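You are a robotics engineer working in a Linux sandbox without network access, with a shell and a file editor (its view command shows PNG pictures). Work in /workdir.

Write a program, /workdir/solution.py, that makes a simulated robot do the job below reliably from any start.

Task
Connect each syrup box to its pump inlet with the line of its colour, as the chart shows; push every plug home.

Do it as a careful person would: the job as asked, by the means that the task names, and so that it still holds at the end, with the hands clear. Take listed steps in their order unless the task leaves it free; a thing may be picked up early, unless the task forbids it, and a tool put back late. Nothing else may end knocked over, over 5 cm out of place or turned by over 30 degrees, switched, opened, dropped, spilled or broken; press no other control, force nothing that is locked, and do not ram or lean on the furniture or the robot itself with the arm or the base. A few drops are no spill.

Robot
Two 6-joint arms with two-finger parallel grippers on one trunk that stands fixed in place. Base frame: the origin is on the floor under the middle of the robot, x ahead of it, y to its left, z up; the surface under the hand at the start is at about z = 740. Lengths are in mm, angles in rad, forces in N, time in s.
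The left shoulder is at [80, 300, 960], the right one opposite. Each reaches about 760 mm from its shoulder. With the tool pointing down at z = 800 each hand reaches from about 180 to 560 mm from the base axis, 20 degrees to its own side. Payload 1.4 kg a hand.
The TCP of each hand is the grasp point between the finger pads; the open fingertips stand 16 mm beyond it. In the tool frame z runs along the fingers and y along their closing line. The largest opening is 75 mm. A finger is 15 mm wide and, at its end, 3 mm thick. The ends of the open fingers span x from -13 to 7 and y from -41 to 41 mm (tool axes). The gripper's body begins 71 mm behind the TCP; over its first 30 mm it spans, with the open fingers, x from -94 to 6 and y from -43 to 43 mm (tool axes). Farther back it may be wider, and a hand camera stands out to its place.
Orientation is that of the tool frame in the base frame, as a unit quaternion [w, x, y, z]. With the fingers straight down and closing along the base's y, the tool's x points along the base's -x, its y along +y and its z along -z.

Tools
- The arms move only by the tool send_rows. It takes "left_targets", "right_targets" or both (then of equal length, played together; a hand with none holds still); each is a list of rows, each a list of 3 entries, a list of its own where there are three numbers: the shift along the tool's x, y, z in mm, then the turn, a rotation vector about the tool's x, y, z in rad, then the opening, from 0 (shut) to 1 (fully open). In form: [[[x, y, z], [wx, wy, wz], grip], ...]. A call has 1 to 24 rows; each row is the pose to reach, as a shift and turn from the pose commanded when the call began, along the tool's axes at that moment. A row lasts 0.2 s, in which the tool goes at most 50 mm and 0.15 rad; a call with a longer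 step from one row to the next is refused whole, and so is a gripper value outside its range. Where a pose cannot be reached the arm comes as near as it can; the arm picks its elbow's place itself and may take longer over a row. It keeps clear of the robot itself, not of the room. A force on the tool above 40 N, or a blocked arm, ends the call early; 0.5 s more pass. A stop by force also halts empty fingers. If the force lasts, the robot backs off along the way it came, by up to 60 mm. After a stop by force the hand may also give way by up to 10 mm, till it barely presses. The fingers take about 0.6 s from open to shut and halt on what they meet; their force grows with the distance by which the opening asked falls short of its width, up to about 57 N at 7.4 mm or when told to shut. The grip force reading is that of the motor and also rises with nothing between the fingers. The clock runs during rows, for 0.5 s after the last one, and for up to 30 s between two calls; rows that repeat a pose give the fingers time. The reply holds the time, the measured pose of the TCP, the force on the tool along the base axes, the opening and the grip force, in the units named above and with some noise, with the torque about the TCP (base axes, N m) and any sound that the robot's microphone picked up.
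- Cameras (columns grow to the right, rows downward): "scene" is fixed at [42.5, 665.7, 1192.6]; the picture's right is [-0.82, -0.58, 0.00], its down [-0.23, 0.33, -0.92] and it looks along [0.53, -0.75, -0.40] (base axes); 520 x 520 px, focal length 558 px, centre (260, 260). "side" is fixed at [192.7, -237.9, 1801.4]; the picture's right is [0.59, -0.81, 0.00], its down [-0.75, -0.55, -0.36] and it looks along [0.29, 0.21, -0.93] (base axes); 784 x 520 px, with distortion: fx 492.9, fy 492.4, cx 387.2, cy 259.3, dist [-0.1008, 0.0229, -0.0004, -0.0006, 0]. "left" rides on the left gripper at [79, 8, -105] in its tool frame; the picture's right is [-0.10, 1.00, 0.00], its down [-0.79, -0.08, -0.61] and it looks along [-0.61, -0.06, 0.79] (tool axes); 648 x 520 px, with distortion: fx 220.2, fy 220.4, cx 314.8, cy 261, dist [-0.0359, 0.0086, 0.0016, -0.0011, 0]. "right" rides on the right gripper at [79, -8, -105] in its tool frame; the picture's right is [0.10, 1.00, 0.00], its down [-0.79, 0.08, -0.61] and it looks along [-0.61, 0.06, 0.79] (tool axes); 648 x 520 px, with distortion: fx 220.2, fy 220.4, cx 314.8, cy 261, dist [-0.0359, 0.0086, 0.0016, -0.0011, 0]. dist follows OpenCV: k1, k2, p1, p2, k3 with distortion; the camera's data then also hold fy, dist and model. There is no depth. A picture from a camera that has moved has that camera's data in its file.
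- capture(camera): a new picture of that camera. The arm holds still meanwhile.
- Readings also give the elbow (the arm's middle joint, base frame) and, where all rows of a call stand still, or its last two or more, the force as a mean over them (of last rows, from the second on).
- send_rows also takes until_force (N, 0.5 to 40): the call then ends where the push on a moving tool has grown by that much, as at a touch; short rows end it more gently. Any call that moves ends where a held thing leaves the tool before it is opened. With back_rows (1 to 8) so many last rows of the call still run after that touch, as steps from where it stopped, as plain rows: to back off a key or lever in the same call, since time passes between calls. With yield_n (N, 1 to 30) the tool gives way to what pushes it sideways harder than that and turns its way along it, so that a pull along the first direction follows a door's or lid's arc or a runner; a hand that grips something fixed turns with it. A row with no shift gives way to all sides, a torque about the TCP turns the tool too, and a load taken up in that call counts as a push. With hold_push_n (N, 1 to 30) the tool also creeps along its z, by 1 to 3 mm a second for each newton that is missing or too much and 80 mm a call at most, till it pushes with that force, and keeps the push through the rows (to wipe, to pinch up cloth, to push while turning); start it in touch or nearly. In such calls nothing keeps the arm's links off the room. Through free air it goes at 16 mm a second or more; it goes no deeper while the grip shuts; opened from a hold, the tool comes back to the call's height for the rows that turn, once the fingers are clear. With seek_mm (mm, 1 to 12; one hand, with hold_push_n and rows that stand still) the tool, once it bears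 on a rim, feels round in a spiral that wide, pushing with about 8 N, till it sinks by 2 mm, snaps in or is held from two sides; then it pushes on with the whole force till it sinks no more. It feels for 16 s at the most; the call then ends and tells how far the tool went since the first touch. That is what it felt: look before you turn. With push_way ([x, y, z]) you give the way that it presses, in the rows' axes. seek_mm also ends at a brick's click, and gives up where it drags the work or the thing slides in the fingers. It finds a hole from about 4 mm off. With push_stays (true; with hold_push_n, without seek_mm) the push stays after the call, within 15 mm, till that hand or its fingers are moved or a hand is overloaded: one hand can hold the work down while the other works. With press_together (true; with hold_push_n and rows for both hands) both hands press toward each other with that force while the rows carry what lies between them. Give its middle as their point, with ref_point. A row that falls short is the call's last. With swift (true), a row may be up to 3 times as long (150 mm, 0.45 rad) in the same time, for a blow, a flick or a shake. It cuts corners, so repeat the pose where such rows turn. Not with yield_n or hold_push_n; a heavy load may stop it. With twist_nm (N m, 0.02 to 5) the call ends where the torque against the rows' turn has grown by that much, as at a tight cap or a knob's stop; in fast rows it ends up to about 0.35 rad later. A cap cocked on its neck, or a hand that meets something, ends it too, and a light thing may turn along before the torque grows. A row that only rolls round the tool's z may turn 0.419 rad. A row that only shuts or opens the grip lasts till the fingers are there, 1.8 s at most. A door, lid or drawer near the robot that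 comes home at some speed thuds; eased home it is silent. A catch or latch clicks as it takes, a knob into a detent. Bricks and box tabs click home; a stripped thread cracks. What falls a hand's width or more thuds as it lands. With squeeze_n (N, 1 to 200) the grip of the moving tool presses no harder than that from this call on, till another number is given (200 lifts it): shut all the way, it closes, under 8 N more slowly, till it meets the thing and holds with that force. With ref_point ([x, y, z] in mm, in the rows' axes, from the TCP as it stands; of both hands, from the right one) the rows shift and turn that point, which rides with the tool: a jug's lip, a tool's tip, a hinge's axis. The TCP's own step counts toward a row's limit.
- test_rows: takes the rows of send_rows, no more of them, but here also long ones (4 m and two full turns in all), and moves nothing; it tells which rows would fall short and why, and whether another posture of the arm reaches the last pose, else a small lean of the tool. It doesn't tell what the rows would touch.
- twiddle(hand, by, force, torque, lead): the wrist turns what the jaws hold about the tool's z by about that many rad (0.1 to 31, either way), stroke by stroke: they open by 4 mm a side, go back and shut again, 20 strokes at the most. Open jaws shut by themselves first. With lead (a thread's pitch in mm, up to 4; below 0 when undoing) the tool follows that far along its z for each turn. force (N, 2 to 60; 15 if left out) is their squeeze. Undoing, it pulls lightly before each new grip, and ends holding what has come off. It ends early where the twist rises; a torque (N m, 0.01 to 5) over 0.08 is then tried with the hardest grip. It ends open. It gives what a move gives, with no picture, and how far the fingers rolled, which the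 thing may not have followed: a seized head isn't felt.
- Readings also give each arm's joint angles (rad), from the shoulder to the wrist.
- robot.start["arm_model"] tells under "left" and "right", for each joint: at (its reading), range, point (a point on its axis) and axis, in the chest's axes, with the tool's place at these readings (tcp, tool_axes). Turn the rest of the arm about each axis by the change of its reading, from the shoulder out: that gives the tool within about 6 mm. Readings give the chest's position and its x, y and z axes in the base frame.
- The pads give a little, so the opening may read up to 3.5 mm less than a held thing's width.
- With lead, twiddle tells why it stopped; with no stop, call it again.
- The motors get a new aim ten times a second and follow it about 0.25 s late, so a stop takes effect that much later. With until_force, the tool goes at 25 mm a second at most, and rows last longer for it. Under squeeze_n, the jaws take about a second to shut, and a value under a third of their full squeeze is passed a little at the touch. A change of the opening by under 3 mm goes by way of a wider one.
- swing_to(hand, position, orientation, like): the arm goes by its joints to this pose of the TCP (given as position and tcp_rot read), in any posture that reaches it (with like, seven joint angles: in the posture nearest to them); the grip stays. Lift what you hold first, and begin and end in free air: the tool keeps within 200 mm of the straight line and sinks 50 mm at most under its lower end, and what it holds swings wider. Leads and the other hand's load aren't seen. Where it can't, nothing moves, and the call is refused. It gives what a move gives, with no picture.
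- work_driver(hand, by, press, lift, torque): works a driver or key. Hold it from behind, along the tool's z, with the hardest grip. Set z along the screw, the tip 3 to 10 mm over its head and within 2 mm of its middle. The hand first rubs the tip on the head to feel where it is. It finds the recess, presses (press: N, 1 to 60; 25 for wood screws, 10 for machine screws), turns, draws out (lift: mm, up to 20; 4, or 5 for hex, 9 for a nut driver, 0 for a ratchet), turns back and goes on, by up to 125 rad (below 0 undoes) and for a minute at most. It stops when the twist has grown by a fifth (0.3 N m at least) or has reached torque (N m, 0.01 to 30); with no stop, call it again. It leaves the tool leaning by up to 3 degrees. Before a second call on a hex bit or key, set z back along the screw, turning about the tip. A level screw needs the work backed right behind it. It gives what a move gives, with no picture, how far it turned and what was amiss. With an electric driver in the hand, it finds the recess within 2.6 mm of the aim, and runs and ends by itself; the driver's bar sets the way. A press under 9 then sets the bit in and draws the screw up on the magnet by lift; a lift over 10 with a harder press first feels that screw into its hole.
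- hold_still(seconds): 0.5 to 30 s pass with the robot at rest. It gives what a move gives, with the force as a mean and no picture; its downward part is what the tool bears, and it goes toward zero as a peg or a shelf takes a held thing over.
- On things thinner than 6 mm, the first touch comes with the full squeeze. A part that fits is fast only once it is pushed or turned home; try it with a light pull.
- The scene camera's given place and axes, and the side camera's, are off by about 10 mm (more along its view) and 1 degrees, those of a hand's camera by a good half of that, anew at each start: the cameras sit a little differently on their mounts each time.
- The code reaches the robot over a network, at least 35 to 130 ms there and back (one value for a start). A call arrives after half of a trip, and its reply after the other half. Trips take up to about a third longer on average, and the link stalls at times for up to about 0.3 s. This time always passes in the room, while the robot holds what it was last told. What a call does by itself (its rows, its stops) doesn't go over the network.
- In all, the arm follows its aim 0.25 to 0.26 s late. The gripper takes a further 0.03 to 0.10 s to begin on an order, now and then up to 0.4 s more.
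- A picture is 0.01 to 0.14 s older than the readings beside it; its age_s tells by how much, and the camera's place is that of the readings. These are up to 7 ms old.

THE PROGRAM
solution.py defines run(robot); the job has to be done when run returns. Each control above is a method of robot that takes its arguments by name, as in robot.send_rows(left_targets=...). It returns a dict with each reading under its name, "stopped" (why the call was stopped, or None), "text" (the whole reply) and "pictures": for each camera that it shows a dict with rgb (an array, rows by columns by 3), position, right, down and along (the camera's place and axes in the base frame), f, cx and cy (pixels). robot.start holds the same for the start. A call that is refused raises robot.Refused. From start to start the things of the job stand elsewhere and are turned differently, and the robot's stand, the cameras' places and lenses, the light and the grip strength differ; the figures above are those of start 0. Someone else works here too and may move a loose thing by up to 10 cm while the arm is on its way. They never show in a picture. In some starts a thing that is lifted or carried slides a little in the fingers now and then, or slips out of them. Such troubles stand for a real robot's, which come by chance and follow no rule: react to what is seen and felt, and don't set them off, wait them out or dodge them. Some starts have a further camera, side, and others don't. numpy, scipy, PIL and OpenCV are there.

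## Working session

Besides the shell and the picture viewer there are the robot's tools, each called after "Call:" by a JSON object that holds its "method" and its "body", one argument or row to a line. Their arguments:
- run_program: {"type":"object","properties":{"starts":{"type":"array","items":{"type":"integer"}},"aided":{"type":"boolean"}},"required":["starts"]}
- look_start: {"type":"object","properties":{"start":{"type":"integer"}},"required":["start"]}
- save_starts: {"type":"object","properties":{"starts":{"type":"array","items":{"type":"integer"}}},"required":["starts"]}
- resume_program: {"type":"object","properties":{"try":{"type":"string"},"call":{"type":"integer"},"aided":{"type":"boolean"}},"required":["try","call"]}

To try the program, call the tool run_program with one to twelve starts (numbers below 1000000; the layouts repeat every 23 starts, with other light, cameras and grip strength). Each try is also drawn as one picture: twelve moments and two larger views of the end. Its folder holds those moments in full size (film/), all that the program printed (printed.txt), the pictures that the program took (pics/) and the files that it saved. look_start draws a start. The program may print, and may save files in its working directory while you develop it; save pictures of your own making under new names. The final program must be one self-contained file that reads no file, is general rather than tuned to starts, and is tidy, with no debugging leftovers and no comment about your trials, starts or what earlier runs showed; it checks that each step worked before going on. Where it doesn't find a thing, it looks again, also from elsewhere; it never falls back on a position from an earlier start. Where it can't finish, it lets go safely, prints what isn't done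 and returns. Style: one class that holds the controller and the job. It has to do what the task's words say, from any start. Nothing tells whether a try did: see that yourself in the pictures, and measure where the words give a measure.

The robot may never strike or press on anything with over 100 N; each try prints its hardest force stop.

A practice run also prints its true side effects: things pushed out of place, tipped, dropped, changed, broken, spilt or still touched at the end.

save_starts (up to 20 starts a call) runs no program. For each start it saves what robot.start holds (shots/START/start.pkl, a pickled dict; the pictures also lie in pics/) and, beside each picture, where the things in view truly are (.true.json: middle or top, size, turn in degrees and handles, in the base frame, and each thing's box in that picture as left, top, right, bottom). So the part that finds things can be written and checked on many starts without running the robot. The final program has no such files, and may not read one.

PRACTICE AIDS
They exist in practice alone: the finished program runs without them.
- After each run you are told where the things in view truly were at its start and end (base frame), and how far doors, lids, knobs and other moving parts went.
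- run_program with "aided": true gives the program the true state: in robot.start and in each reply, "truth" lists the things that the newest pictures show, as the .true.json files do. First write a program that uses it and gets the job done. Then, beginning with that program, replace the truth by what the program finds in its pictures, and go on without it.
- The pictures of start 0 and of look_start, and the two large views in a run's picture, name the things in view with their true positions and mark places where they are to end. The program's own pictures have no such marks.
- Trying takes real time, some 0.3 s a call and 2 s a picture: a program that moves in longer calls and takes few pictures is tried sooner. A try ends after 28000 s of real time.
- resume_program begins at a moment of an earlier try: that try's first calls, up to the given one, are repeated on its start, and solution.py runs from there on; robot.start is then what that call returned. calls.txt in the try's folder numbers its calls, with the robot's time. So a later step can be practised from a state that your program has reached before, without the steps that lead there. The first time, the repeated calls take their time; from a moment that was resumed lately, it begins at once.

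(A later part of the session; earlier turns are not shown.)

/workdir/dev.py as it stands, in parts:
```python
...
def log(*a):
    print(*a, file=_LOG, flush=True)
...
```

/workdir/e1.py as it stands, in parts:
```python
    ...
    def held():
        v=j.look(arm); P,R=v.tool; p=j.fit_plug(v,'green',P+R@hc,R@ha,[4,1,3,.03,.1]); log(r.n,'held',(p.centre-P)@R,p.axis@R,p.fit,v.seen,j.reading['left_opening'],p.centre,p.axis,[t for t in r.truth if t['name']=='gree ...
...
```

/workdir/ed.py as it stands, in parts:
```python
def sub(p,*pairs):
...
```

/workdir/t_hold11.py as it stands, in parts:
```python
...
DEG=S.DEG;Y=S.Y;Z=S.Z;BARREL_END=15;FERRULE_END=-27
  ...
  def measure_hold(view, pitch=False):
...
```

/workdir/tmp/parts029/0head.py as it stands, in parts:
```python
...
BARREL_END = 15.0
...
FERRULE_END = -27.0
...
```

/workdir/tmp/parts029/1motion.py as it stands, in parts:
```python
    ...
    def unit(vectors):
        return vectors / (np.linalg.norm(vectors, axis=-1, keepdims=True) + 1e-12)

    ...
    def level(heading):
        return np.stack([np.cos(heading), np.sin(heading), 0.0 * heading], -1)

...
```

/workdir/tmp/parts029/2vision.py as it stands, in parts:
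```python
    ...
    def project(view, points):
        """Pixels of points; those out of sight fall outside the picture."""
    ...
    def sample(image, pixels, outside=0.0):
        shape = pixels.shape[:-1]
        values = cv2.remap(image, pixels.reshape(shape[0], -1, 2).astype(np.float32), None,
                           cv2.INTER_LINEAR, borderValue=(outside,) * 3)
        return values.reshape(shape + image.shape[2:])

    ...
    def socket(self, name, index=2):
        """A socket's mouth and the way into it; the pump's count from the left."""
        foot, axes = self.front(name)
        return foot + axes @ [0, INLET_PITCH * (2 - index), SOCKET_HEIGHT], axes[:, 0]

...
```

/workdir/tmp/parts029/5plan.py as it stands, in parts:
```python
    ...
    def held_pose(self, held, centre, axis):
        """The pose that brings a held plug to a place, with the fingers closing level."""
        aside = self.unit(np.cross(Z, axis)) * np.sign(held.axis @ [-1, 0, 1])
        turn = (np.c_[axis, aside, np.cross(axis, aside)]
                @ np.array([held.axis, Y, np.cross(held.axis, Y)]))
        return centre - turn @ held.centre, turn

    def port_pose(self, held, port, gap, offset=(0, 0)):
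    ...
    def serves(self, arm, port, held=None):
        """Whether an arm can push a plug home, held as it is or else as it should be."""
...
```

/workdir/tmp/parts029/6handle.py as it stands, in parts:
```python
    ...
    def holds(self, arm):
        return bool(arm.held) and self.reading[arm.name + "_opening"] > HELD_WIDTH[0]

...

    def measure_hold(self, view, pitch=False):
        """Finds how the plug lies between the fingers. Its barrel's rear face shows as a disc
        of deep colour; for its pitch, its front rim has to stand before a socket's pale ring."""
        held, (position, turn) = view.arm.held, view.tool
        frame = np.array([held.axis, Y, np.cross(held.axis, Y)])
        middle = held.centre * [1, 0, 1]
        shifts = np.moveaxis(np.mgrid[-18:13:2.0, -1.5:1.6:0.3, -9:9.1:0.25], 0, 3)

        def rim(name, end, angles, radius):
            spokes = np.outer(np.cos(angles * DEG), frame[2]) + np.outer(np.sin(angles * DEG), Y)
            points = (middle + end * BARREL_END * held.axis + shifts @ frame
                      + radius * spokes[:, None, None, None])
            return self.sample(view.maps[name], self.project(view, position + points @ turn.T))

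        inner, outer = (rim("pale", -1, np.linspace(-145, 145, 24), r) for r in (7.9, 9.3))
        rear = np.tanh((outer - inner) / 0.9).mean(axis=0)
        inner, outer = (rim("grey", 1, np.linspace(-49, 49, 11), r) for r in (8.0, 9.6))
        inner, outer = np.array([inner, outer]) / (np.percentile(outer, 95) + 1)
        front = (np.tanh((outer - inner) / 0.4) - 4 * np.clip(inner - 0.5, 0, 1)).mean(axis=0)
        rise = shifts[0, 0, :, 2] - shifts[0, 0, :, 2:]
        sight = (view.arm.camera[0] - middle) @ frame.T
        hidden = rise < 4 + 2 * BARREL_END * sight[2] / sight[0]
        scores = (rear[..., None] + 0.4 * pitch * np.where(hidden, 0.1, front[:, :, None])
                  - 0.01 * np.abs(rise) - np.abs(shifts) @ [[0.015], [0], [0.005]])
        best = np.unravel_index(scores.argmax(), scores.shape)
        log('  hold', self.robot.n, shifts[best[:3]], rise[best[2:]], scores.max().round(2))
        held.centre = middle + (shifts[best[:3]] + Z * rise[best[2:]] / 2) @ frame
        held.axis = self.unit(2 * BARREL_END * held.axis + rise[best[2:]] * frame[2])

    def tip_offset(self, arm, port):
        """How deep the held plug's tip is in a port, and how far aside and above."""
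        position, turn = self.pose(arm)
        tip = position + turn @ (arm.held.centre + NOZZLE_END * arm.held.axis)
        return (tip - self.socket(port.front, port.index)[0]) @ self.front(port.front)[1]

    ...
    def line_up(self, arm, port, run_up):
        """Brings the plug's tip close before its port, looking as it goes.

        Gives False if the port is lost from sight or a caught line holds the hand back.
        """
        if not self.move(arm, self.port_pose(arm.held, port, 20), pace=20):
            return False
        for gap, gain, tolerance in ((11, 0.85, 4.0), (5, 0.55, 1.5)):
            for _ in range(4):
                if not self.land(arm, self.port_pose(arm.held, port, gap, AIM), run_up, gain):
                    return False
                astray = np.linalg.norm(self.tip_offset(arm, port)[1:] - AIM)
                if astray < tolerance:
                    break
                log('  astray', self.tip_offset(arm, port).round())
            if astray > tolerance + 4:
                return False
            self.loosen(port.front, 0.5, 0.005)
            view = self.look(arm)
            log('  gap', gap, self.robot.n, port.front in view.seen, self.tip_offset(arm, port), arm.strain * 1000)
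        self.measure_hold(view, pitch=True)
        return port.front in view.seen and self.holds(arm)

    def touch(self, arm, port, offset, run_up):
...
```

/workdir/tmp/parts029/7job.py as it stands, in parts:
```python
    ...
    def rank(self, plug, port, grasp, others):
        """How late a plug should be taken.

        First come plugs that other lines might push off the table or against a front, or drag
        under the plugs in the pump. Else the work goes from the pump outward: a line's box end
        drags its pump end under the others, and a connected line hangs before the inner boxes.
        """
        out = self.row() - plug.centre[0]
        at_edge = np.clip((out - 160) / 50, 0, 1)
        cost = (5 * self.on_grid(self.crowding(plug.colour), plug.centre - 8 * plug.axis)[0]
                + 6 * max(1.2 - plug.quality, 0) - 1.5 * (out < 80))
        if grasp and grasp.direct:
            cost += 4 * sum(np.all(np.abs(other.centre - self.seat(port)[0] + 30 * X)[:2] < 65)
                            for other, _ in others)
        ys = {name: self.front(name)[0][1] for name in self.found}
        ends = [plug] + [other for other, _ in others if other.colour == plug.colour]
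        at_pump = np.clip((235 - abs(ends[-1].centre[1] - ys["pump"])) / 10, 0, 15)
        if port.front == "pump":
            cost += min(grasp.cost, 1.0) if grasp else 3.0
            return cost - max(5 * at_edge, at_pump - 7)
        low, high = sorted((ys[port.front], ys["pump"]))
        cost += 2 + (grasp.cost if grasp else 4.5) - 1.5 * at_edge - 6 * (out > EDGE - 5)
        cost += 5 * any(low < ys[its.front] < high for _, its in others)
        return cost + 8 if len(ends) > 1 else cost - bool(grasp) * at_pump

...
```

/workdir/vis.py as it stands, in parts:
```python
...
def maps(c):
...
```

```bash
cd /workdir && cat parts/0head.py parts/1motion.py && cat ed.py mk.sh e9.py final.py
```

```text
"""Connects each syrup box to its pump inlet with the line of its colour.

Lengths are in mm, angles in rad. A pose is a pair (position, rotation matrix).
"Read" poses are those that the motors report; all others are corrected by a
calibration that the hand cameras keep up against the fronts of boxes and pump.
"""
import itertools
from types import SimpleNamespace as Record

import cv2
import numpy as np
from scipy.optimize import linear_sum_assignment
from scipy.spatial.transform import Rotation

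DEG = np.pi / 180
X, Y, Z = np.eye(3)
SPOKES = np.array([(0, np.cos(a), np.sin(a)) for a in np.arange(24) * 15 * DEG])
SIDES = {"left": 1, "right": -1}
JOINTS = [0, 1, 3, 4, 5, 6]
JOINT_STIFFNESS = np.array([80e3, 80e3, 80e3, 10e3, 10e3, 10e3])  # N mm / rad
JOINT_SLACK = np.array([2.5, 1.5, 2, 4, 4, 4]) / 1000  # their play from picture to picture
# How far a joint's aim leads it when it runs down and up; refined while working.
FRICTION_LEAD = np.array([[-6, -22, -18, -17, -16, -15], [6, 18, 12, 16, 16, 15]]) / 1000
MOST_STRAIN = np.array([40, 40, 40, 80, 80, 80]) / 1000  # extra lead against a line's pull

# Hue, its tolerance and the least saturation of each line and label.
COLOURS = {"red": (2, 12, 0.5), "yellow": (49, 8, 0.52), "blue": (223, 18, 0.4),
           "orange": (23.5, 7, 0.5), "green": (120, 34, 0.32)}
# The digits 1 to 5 as pen strokes: x and y of each point in turn.
DIGITS = [(2, 5, 9, 0, 9, 24, 1, 24, 16, 24),
          (1, 6, 4, 1, 8, 0, 13, 1, 15, 6, 12, 11, 4, 18, 1, 24, 16, 24),
          (1, 5, 4, 1, 10, 0, 14, 3, 14, 8, 7, 12, 14, 14, 15, 19, 12, 23, 5, 24, 1, 19),
          (12, 24, 12, 0, 0, 17, 17, 17),
          (15, 0, 3, 0, 2, 11, 8, 9, 14, 11, 15, 17, 13, 23, 5, 24, 1, 19)]
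TABLE_COLOUR = np.array([200, 185, 160])
FRONTS = [*COLOURS, "pump"]

TABLE = 740.0
EDGE = 240.0  # about how far the table reaches out before the fronts
SIGHT = 750.0  # how far a hand camera sees well
TRUNK_LIMIT = 192.0  # the least x of a hand camera
SOCKET_HEIGHT = 45.0
INLET_PITCH = 46.0
SIZES = {name: np.array([150, 250, 120] if name == "pump" else [150, 110, 135]) for name in FRONTS}
GRID_STEP = 2
GRID = np.moveaxis(np.mgrid[170:690:GRID_STEP, -720:720:GRID_STEP, TABLE:TABLE + 1][..., 0], 0, 2)

# A plug, measured along its axis from the middle of its coloured barrel.
BARREL_RADIUS = 9.0
BARREL_END = 15.0
NOZZLE_END = 31.0
FERRULE_END = -27.0
LINE_LENGTH = 550.0
SEEN = 0.36  # the share of its outline at which a plug in a socket counts as seen
LIKELY, SURE = 0.7, 1.0  # qualities of a lying plug's match

# The hand leans back by TILT to keep its body off the boxes; TIP is then its lowest point.
TILT = 42 * DEG
OTHER_TILTS = (25 * DEG, 10 * DEG, -5 * DEG)
TIP = np.array([5.7, 0.0, 16.0])
WRIST = np.array([-44.0, 0.0, -166.0])
GRASP_BEHIND = 11.0
HELD_WIDTH = (13.5, 17.9)
HOVER, OVER_HOSES, ON_TABLE = 75.0, 5.5, -3.0  # heights aimed at with TIP
CARRY_PACE = 28.0
LEAST_LAG, MOST_LAG = 24.0, 45.0  # a hand is held back; at a first try and at the last
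TIME_LIMIT = 2400.0

# Where the tip is aimed, aside and above a socket, and where it feels round from there.
# It is run OVERRUN past the socket's face, and so slides down that by a few mm.
AIM = np.array([0.0, 1.6])
PECKS = np.array([(0, 0), (0, -2.2), (0, 2.5), (2, 0), (-2, 0),
                  (0, 0), (1.8, -3), (-1.8, -3), (2, 3), (-2, 3)])
OVERRUN = 5.0
LIGHT_PUSHES, HARD_PUSHES = (3.0, 6.5, 10.0), (18.0, 22.0, 26.0)  # N

# Places to look from: x, y, z, heading and tilt. The outlooks' x counts from the row of fronts.
APART = (320, 320, 1010, 0, 0)
SURVEY = [(330, 160, 960, -10, 42), (340, 300, 930, -50, 30), (340, 240, 940, 30, 35)]
FARTHER_OUT = [(330, 450, 980, 0, 40), (330, 120, 1020, -25, 30), (330, 330, 1020, 15, 30)]
OUTLOOKS = [(-160, 320, 925, 0, 13), (-135, 170, 960, -10, 8), (-145, 430, 940, -10, 12)]


class SyrupLines:
    def __init__(self, robot):
        self.robot = robot
        self.reading = dict(robot.start)
        self.arms = {name: self.make_arm(name, 13 * i) for i, name in enumerate(SIDES)}
        # The calibration holds, for each arm, joint offsets, shoulder sag and camera
        # mount, and then x, y and turn of each front.
        arm = [0.01, 0.02, 0.02, 0.04, 0.04, 0.06, 0.02, 7, 7, 7, 0.01, 0.01, 0.01]
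        self.state = np.zeros(26 + 3 * len(FRONTS))
        self.spread = np.diag(np.square(2 * arm + [50, 50, 0.2] * len(FRONTS)))
        self.slots = {name: slice(26 + 3 * i, 29 + 3 * i) for i, name in enumerate(FRONTS)}
        self.found = set()
        self.chart = np.zeros((5, 5))
        self.ports = []
        self.ground = {}
        self.failed = []
        self.snapped = False

    # ---------------------------------------------------------------- geometry

    @staticmethod
    def turn(vector):
        return cv2.Rodrigues(np.asarray(vector, float))[0]

    @staticmethod
    def turn_of(matrix):
        return Rotation.from_matrix(matrix).as_rotvec()

    @staticmethod
    def unit(vectors):
        return vectors / (np.linalg.norm(vectors, axis=-1, keepdims=True) + 1e-12)

    @staticmethod
    def level(heading):
        return np.stack([np.cos(heading), np.sin(heading), 0.0 * heading], -1)

    @staticmethod
    def distance(points, place):
        """How far points are from a place, seen from above."""
        return np.linalg.norm((points - place)[..., :2], axis=-1)

    @staticmethod
    def heading_of(axis):
        return np.arctan2(axis[1], axis[0])

    def attitude(self, heading, tilt, lean=0.0):
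        """Tool axes: fingers down, camera looking along heading, leaning back and aside."""
        return (self.turn(heading * Z) @ self.turn(lean * X) @ self.turn(-tilt * Y)
                @ np.diag([-1.0, 1.0, -1.0]))

    def make_arm(self, name, first):
        start = self.robot.start
        model = start["arm_model"][name]
        chest, axes = np.array(start["chest position"]), np.array(start["chest axes"])
        tool = Rotation.from_matrix((np.array(model["tool_axes"]) @ axes).T).as_matrix()
        picture = start["pictures"][name]
        upright = np.c_[picture["right"], picture["down"], picture["along"]] * [-1, -1, 1]
        arm = Record(
            name=name, side=SIDES[name], slot=slice(first, first + 13),
            zero=np.array(model["at"])[JOINTS], limits=np.array(model["range"])[JOINTS].T,
            points=chest + np.array(model["point"])[JOINTS] @ axes,
            axes=self.unit(np.array(model["axis"])[JOINTS] @ axes),
            tool=(chest + np.array(model["tcp"]) @ axes, tool),
            lead=FRICTION_LEAD.copy(), slack=np.zeros(6), strain=np.zeros(6),
            held=None, leash=MOST_LAG, gains=None, opening=min(start[name + "_opening"], 75.0))
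        arm.camera = ((picture["position"] - arm.tool[0]) @ tool,
                      Rotation.from_matrix(tool.T @ upright).as_matrix())
        arm.joints = self.inverse(arm, self.read_pose(arm), arm.zero)[0]
        arm.aim = arm.joints.copy()
        return arm

    def forward(self, arm, joints):
        """The tool's position and axes, and a point on and the direction of each joint axis."""
        turn, shift, points, axes = np.eye(3), np.zeros(3), [], []
        for point, axis, angle in zip(arm.points, arm.axes, joints - arm.zero):
            points.append(turn @ point + shift)
            axes.append(turn @ axis)
            turn = turn @ self.turn(axis * angle)
            shift = points[-1] - turn @ point
        return turn @ arm.tool[0] + shift, turn @ arm.tool[1], np.array(points), np.array(axes)

    def inverse(self, arm, pose, joints=(0, 0.9, 1.6, 0.3, 1.57, 0)):
        """Joint angles for a pose, without regard to their ends, and whether they reach it."""
        joints = np.array(joints, float)
        for _ in range(30):
            position, turn, points, axes = self.forward(arm, joints)
            error = np.r_[(pose[0] - position) / 200, self.turn_of(pose[1] @ turn.T)]
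            if error @ error < 1e-9:
                return joints, True
            rates = np.c_[np.cross(axes, position - points) / 200, axes]
            step = np.linalg.solve(rates @ rates.T + 1e-3 * np.eye(6), rates @ error)
            joints += step * min(1.0, 0.5 / np.abs(step).max())
        return joints, False

    def read_pose(self, arm):
        w, x, y, z = self.reading[arm.name + "_tcp_rot"]
        return (np.array(self.reading[arm.name + "_position"], float),
                Rotation.from_quat([x, y, z, w]).as_matrix())

    def reach_of(self, arm, joints):
        """How far out the wrist is, from about -1 to 1: the shoulder sags with it."""
        points = self.forward(arm, joints)[2]
        return np.linalg.norm((points[3] - points[1])[:2]) / 200 - 1.5

    def offsets(self, arm, joints):
        """True joint angles less read ones."""
        own = self.state[arm.slot]
        return own[:6] + arm.slack + np.eye(6)[1] * own[6] * self.reach_of(arm, joints)

    def pose(self, arm):
        return self.forward(arm, arm.joints + self.offsets(arm, arm.joints))[:2]

    def joints_for(self, arm, pose, margin=0.0):
        """The joint readings at which the tool has this pose, or None if there are none."""
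        joints, reached = self.inverse(arm, pose)
        joints -= self.offsets(arm, joints)
        low, high = arm.limits
        stretched = joints[2] < 0.35 + 2 * margin
        if not reached or stretched or min(*(joints - low), *(high - joints)) < 0.035 + margin:
            return None
        position, turn = self.forward(arm, joints)[:2]
        camera = position + turn @ arm.camera[0]
        return joints if camera[0] > TRUNK_LIMIT + 150 * margin else None

    # ------------------------------------------------------------------ motion

    def note(self, reply):
        self.reading.update(reply)
        self.snapped |= "snap" in str(reply.get("heard"))
        for arm in self.arms.values():
            joints = np.array(self.reading[arm.name + "_joint angles"])[JOINTS]
            arm.joints = self.inverse(arm, self.read_pose(arm), joints)[0]

    def send(self, arm, aims, **options):
        """Plays joint aims as rows, one each; False if the robot stopped on the way."""
        aims = np.clip(aims, arm.limits[0] + 0.004, arm.limits[1] - 0.004)
        for first in range(0, len(aims), 24):
            origin, axes = self.forward(arm, arm.aim)[:2]
            rows = []
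            for aim in aims[first:first + 24]:
                position, turn = self.forward(arm, aim)[:2]
                rows.append([((position - origin) @ axes).tolist(),
                             self.turn_of(axes.T @ turn).tolist(), arm.opening / 75])
            try:
                self.note(self.robot.send_rows(**{arm.name + "_targets": rows}, **options))
                failed = self.reading["stopped"] or "out of reach" in self.reading["text"]
            except self.robot.Refused:
                failed = True
            arm.aim = aim
            if failed:
                for either in self.arms.values():
                    self.rest(either)
                return False
        return True

    def rest(self, arm):
        """Commands the pose where the arm is, so that the commanded pose is known."""
        arm.aim = arm.joints.copy()
        try:
            self.note(self.robot.swing_to(
                hand=arm.name, position=self.reading[arm.name + "_position"],
                orientation=self.reading[arm.name + "_tcp_rot"],
                like=self.reading[arm.name + "_joint angles"]))
        except self.robot.Refused:
            pass

    def steps(self, arm, start, goal, pace):
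        """Joint aims from start to goal that move the tool by at most pace each."""
        probes = [self.forward(arm, joints) for joints in np.linspace(start, goal, 7)]
        count = max(max(np.linalg.norm(b[0] - a[0]) / pace,
                        np.linalg.norm(self.turn_of(a[1].T @ b[1])) / min(0.13, pace / 120))
                    for a, b in zip(probes, probes[1:]))
        return list(np.linspace(start, goal, int(6 * count) + 2)[1:])

    def led(self, arm, joints, change):
        """The aim at which joints that run in the sense of change come to rest there."""
        return joints + np.where(change > 0, arm.lead[1], arm.lead[0])

    def learn_friction(self, arm, goal, change):
        for j in np.flatnonzero(np.abs(change) > 0.012):
            arm.lead[int(change[j] > 0), j] += np.clip(goal[j] - arm.joints[j], -0.015, 0.015) / 2
        arm.lead = np.clip(arm.lead, FRICTION_LEAD - 0.03, FRICTION_LEAD + 0.03)

    def drive(self, arm, way, pace=35.0, learn=True):
        """Goes through joint readings, leading each joint by what its friction holds back."""
        aims = [arm.aim]
        for previous, goal in zip([arm.joints, *way], way):
            change = goal - previous
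            aim = np.where(np.abs(change) > 0.001, self.led(arm, goal, change), aims[-1])
            aims += self.steps(arm, aims[-1], aim, pace)
        easing = [aims[-1] + share * (aims[-2] - aims[-1]) for share in (0.4, 0.12, 0, 0)]
        if not self.send(arm, aims[1:-1] + easing):
            return False
        if learn and not arm.held:
            self.learn_friction(arm, goal, change)
        return True

    def lag(self, arm, joints):
        """How far the tool is from where these joint readings would have it."""
        return np.linalg.norm(self.read_pose(arm)[0] - self.forward(arm, joints)[0])

    def move(self, arm, *poses, pace=35.0, learn=True):
        """Goes through poses; False if one is out of reach or the arm was stopped."""
        way = [self.joints_for(arm, pose) for pose in poses]
        return all(joints is not None for joints in way) and self.drive(arm, way, pace, learn)

    def run_up(self, arm, pose, point, way):
        """A joint motion that brings a point of the tool straight in and turns every joint."""
        goal, changes = self.inverse(arm, pose)[0], []
        for yaw, pitch in itertools.product((-0.03, 0, 0.03), repeat=2):
            turn = self.turn(yaw * Z) @ pose[1] @ self.turn(pitch * Y)
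            start = pose[0] + (pose[1] - turn) @ point - 12 * way
            changes.append(goal - self.inverse(arm, (start, turn), goal)[0])
        return max(changes, key=lambda change: np.abs(change[:5]).min())

    def land(self, arm, pose, run_up, gain):
        """Backs off and runs up to a pose: joints that start from rest would stick or jump.

        The share gain of what they miss it by is added to their lead for the next time.
        """
        goal = self.joints_for(arm, pose)
        if goal is None:
            return False
        back = self.led(arm, goal + arm.strain - run_up, -run_up)
        aim = self.led(arm, goal + arm.strain, run_up)
        if not self.send(arm, [*self.steps(arm, arm.aim, back, 15), back,
                               *np.linspace(aim - run_up, aim, 5), aim]):
            return False
        missed = np.clip(goal - arm.joints, -MOST_STRAIN / 2, MOST_STRAIN / 2)
        arm.strain = np.clip(arm.strain + gain * missed, -MOST_STRAIN, MOST_STRAIN)
        return True

    def press(self, arm, pose, point, force):
        """Aims so far past a pose that the soft joints there bear a force at a tool's point.

        A hard push is left to the robot's force control, and taken off again at once.
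        """
        goal = self.joints_for(arm, pose, -0.08)
        if goal is None:
            return
        ahead = self.inverse(arm, (pose[0] + 2 * self.unit(force), pose[1]), goal)[0]
        change = ahead - self.offsets(arm, goal) - goal
        position, turn, pivots, hinges = self.forward(arm, ahead)
        give = np.cross(hinges, position + turn @ point - pivots) @ force / JOINT_STIFFNESS
        aim = np.where(np.abs(change) > 0.001, self.led(arm, goal, change), goal) + give
        aims = self.steps(arm, arm.aim, aim + arm.strain, 45)
        if np.linalg.norm(force) < HARD_PUSHES[0] - 1:
            self.send(arm, aims)
        else:
            way = self.unit(force) @ self.forward(arm, arm.aim)[1]
            self.send(arm, aims + aims[-1:] * 4, push_way=way.tolist(),
                      hold_push_n=float(np.linalg.norm(force)))
            log('   hard', self.robot.n, self.reading[arm.name + '_force'], self.reading.get(arm.name + '_mean force'), self.pose(arm)[0] - pose[0], self.turn_of(self.pose(arm)[1] @ pose[1].T) / DEG)
            self.rest(arm)

    def relax(self, arm):
        """Takes a push off."""
        aim = arm.joints + arm.lead.mean(axis=0) + arm.strain
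        self.send(arm, self.steps(arm, arm.aim, aim, 45))

    def grip(self, arm, opening):
        """Sets the fingers' opening and gives the one that they reach."""
        arm.opening = opening
        for _ in range(3):
            if self.send(arm, [arm.aim] * 2):
                break
        return self.reading[arm.name + "_opening"]

def sub(p,*pairs):
    p='/workdir/parts/'+p; s=open(p).read()
    for a,b in zip(pairs[::2],pairs[1::2]):
        if isinstance(a,tuple):
            i=s.index(a[0]); k=s.index(a[1],i) if a[1] else len(s); s=s[:i]+b+s[k:]
        else:
            assert s.count(a)==1,(s.count(a),a); s=s.replace(a,b)
    open(p,'w').write(s)
#!/bin/bash
cd /workdir; cat parts/*.py dev.py $1 > solution.py; python3 -m py_compile solution.py
def run(robot):
    global TIME_LIMIT
    TIME_LIMIT=1500
    r=Rec(robot); j=r.job=SyrupLines(r)
    try: j.run()
    except Exception: log(traceback.format_exc())
    log('END',j.reading['clock'],[(p.colour,p.front) for p in j.ports if not p.done])
import glob,re
src=''.join(open(f).read() for f in sorted(glob.glob('/workdir/parts/*.py')))
out=[l for l in src.split('\n') if not re.search(r'(^\s*|: )log\(',l)]
text='\n'.join(out).rstrip()+'\n\n\ndef run(robot):\n    SyrupLines(robot).run()\n'
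assert not re.search(r'(?<![.\w])(log|G|H)\(|robot\.n\b|traceback',text)
compile(text,'solution.py','exec')
open('/workdir/tmp/final_solution.py','w').write(text)
print(len(text.split('\n')),'lines; long:',[(i+1,len(l)) for i,l in enumerate(text.split('\n')) if len(l)>100])
```

```bash
cd /workdir && cat t_hold10.py; grep -n "held" parts/2vision.py parts/3plugs.py parts/4chart.py; wc -l parts/*
```

```text
from t_hold9 import *
from t_hold8 import crop
J=S.SyrupLines.__new__(S.SyrupLines); J.robot=Fake()
def prep(c):
    for v in c['views']:
        if v.maps is None: v.rgb=v.rgb.astype('f4'); v.maps=S.SyrupLines.colour_maps(v.rgb,0*v.rgb[...,0])
ALL=['018*','019*','020*','023*','027*','029*']
if __name__=='__main__':
    D=data(ALL); F=[c for c in D if c['tip'] is None]
    print(len(D),np.bincount([c['n'] for c in D]),len(F))
    ims=[];lab=[]
    for c in F:
        prep(c); v=c['views'][1]; h=v.arm.held; J.measure_hold(v,True)
        ims.append(crop(J,v,h,None,3)); lab.append(c['run'][9:]+' %d %d'%(c['pics'][1],c['n']))
        w=copy.copy(v); w.rgb=np.repeat(255*np.clip((v.maps['pale'][...,None]-0.5)/4,0,1)**(1/.6),3,2); ims.append(crop(J,w,None,None,3)); lab.append('')
    mont(ims,'tmp/a.jpg',8,1,lab=lab)
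parts/2vision.py:127:        if view.arm.held:
parts/2vision.py:128:            plugs.append((position + turn @ view.arm.held.centre, turn @ view.arm.held.axis))
  101 parts/0head.py
  250 parts/1motion.py
  396 parts/2vision.py
  121 parts/3plugs.py
   48 parts/4chart.py
  247 parts/5plan.py
  367 parts/6handle.py
  213 parts/7job.py
 1743 total
```

```bash
cd /workdir && cat > /tmp/p.py <<'EOF'
from ed import sub
sub('6handle.py', ('    def measure_hold(self', '    def tip_offset(self'), '''    def measure_hold(self, view, close=False):
        """Finds how the plug lies between the fingers, from three rings along it: its pale
        ferrule, its barrel's rear face of deep colour, and the front rim before the socket."""
        held, (position, turn) = view.arm.held, view.tool
        axis, middle = self.unit(held.axis * [1, 0, 1]), held.centre * [1, 0, 1]
        frame = np.array([axis, Y, np.cross(axis, Y)])
        shifts = np.moveaxis(np.mgrid[-18:13:3.0, -4.8:4.9:0.4, -12:12.1:0.4], 0, 3)

        def ring(name, along, span, *radii):
            angles = np.linspace(-span, span, span // 7 + 2) * DEG
            spokes = (np.outer(np.cos(angles), frame[2]) + np.outer(np.sin(angles), Y)) @ turn.T
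            centres = position + (middle + along * axis + shifts @ frame) @ turn.T
            return np.array([self.sample(view.maps[name], self.project(
                view, centres + radius * spokes[:, None, None, None])) for radius in radii])

        hose, metal, beyond = ring("pale", FERRULE_END - 2, 90, 1.7, 3.8, 6.0)
        ferrule = np.tanh((metal - np.maximum(hose, beyond)) / 0.9).mean(axis=0) / 2
        inner, outer = ring("pale", -BARREL_END, 145, 7.9, 9.3)
        rear = np.tanh((outer - inner) / 0.9).mean(axis=0) - np.abs(shifts) @ [0.015, 0.02, 0.005]
        rims = ring("grey", BARREL_END, 49, 8.0, 9.6)
        inner, outer = rims / (np.percentile(rims[1, ..., 8:-8, 8:-8], 95) + 1)
        front = (np.tanh((outer - inner) / 0.4) - 4 * np.clip(inner - 0.5, 0, 1)).mean(axis=0)
        sight, options = (view.arm.camera[0] - middle) @ frame.T, []
        for cells in np.mgrid[-12:13, -24:29].reshape(2, -1).T:  # from rear face to front rim
            slant = 0.4 * np.r_[0, cells]
            hidden = slant[2] < 4 + 2 * BARREL_END * sight[2] / sight[0]
            scores = rear + np.roll(ferrule, np.round(0.467 * cells).astype(int), (1, 2))
            scores += (0.4 if close else 0.15) * (0.1 if hidden else np.roll(front, -cells, (1, 2)))
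            options.append((scores.max() - np.abs(slant) @ [0, 0.02, 0.01],
                            shifts.reshape(-1, 3)[scores.argmax()], slant))
        _, shift, slant = max(options, key=lambda option: option[0])
        log('  hold', self.robot.n, shift, slant[1:], _.round(2))
        held.centre = middle + (shift + slant / 2) @ frame
        held.axis = self.unit(2 * BARREL_END * axis + slant @ frame)

''',
'''        self.measure_hold(view, pitch=True)
        return port.front in view.seen and self.holds(arm)
''','''        self.measure_hold(view, close=True)
        return port.front in view.seen and self.holds(arm) and self.serves(arm, port, arm.held)
''')
sub('5plan.py','''        """The pose that brings a held plug to a place, with the fingers closing level."""
        aside = self.unit(np.cross(Z, axis)) * np.sign(held.axis @ [-1, 0, 1])
        turn = (np.c_[axis, aside, np.cross(axis, aside)]
                @ np.array([held.axis, Y, np.cross(held.axis, Y)]))
''','''        """The pose that brings a held plug to a place, with the fingers closing level."""
        aside = self.unit(np.cross(Z, axis)) * np.sign(held.axis @ [-1, 0, 1])
        across = self.unit(Y - held.axis[1] * held.axis)
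        turn = (np.c_[axis, aside, np.cross(axis, aside)]
                @ np.array([held.axis, across, np.cross(held.axis, across)]))
''')
sub('7job.py','cost += 4 * sum(np.all','cost += 8 * sum(np.all')
EOF
python3 /tmp/p.py && ./mk.sh e9.py && OMP_NUM_THREADS=1 python3 t_hold11.py now "wf0=.15,fe=-29" ; python3 t_near.py 029_start4647 394 414 | tail -40
```

```text
-- now 194 35s
few 125 med [ 2.79  0.1   0.1   2.78  0.07  0.07  0.   -0.76  0.   -0.76]
   std [2.61 0.55 1.09 2.65 0.46 0.8  0.86 1.66 0.73 1.51] >2 [46  0  7 48  0  4]
many 53 med [ 1.46  0.24 -0.28  1.55  0.4   0.21  0.   -0.76  0.   -0.76]
   std [3.26 0.63 1.63 3.24 0.75 1.7  1.31 1.97 1.49 1.93] >2 [26  0 11 25  1  7]
-- wf0=.15,fe=-29 194 35s
few 125 med [ 2.79  0.1   0.1   2.78  0.07  0.07  0.   -0.76  0.   -0.76]
   std [2.61 0.55 1.09 2.65 0.46 0.8  0.86 1.66 0.73 1.51] >2 [46  0  7 48  0  4]
many 53 med [ 1.46  0.24 -0.28  1.55  0.4   0.21  0.   -0.76  0.   -0.76]
   std [3.26 0.63 1.63 3.24 0.75 1.7  1.31 1.97 1.49 1.93] >2 [26  0 11 25  1  7]
394 pump [531.94 160.79   0.01] [('orange', 'o'), ('green', 'g')]
   ? orange orange [ 408. -106.  749.] -96 1.32 (('left', 1, 25), 0, 33, False, np.float64(3.5)) 5.5
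   ? green green [ 509. -159.  749.] -91 1.28 (('right', 1, 42), 20, 39, True, np.float64(1.5)) 7.0
-> orange orange 0.1s
414 pump [534.35 161.42   0.02] [('orange', 'o'), ('green', 'g')]
   ? orange orange [ 444. -124.  749.] -68 1.43 (('right', 1, 42), 0, 33, True, np.float64(0.0)) 10.5
   ? green green [ 509. -159.  749.] -93 1.31 (('right', 1, 42), 20, 39, True, np.float64(1.5)) 7.0
-> green green 0.1s
```

```bash
cd /workdir && timeout 500 python3 t_mock.py 2>&1 | tail -8; python3 final.py; cp -r parts tmp/parts030; ./mk.sh e9.py
```

```text
 set_down 70 (array([442.63, 240.  , 749.  ]), 64) 16.5
T 0.6329336166381836
HANDLE 76 170.9999999999998 yellow yellow push_home
  at 0.0 [-2.    0.02  0.  ]
  pull_out 93 True [-16.    -0.     0.01] [557.97 152.95  -0.01]
 set_down 93 (array([502.63, 100.  , 749.  ]), -41) 16.5
  lag 14
[np.True_, np.True_][np.True_, np.True_][np.True_, np.True_][np.True_, np.True_][np.True_, np.True_]Not done: red line not home in the red socket; red line not home in the pump socket; yellow line not home in the yellow socket; yellow line not home in the pump socket; blue line not home in the blue socket; blue line not home in the pump socket; orange line not home in the orange socket; orange line not home in the pump socket; green line not home in the green socket; green line not home in the pump socket
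1725 lines; long: []
```

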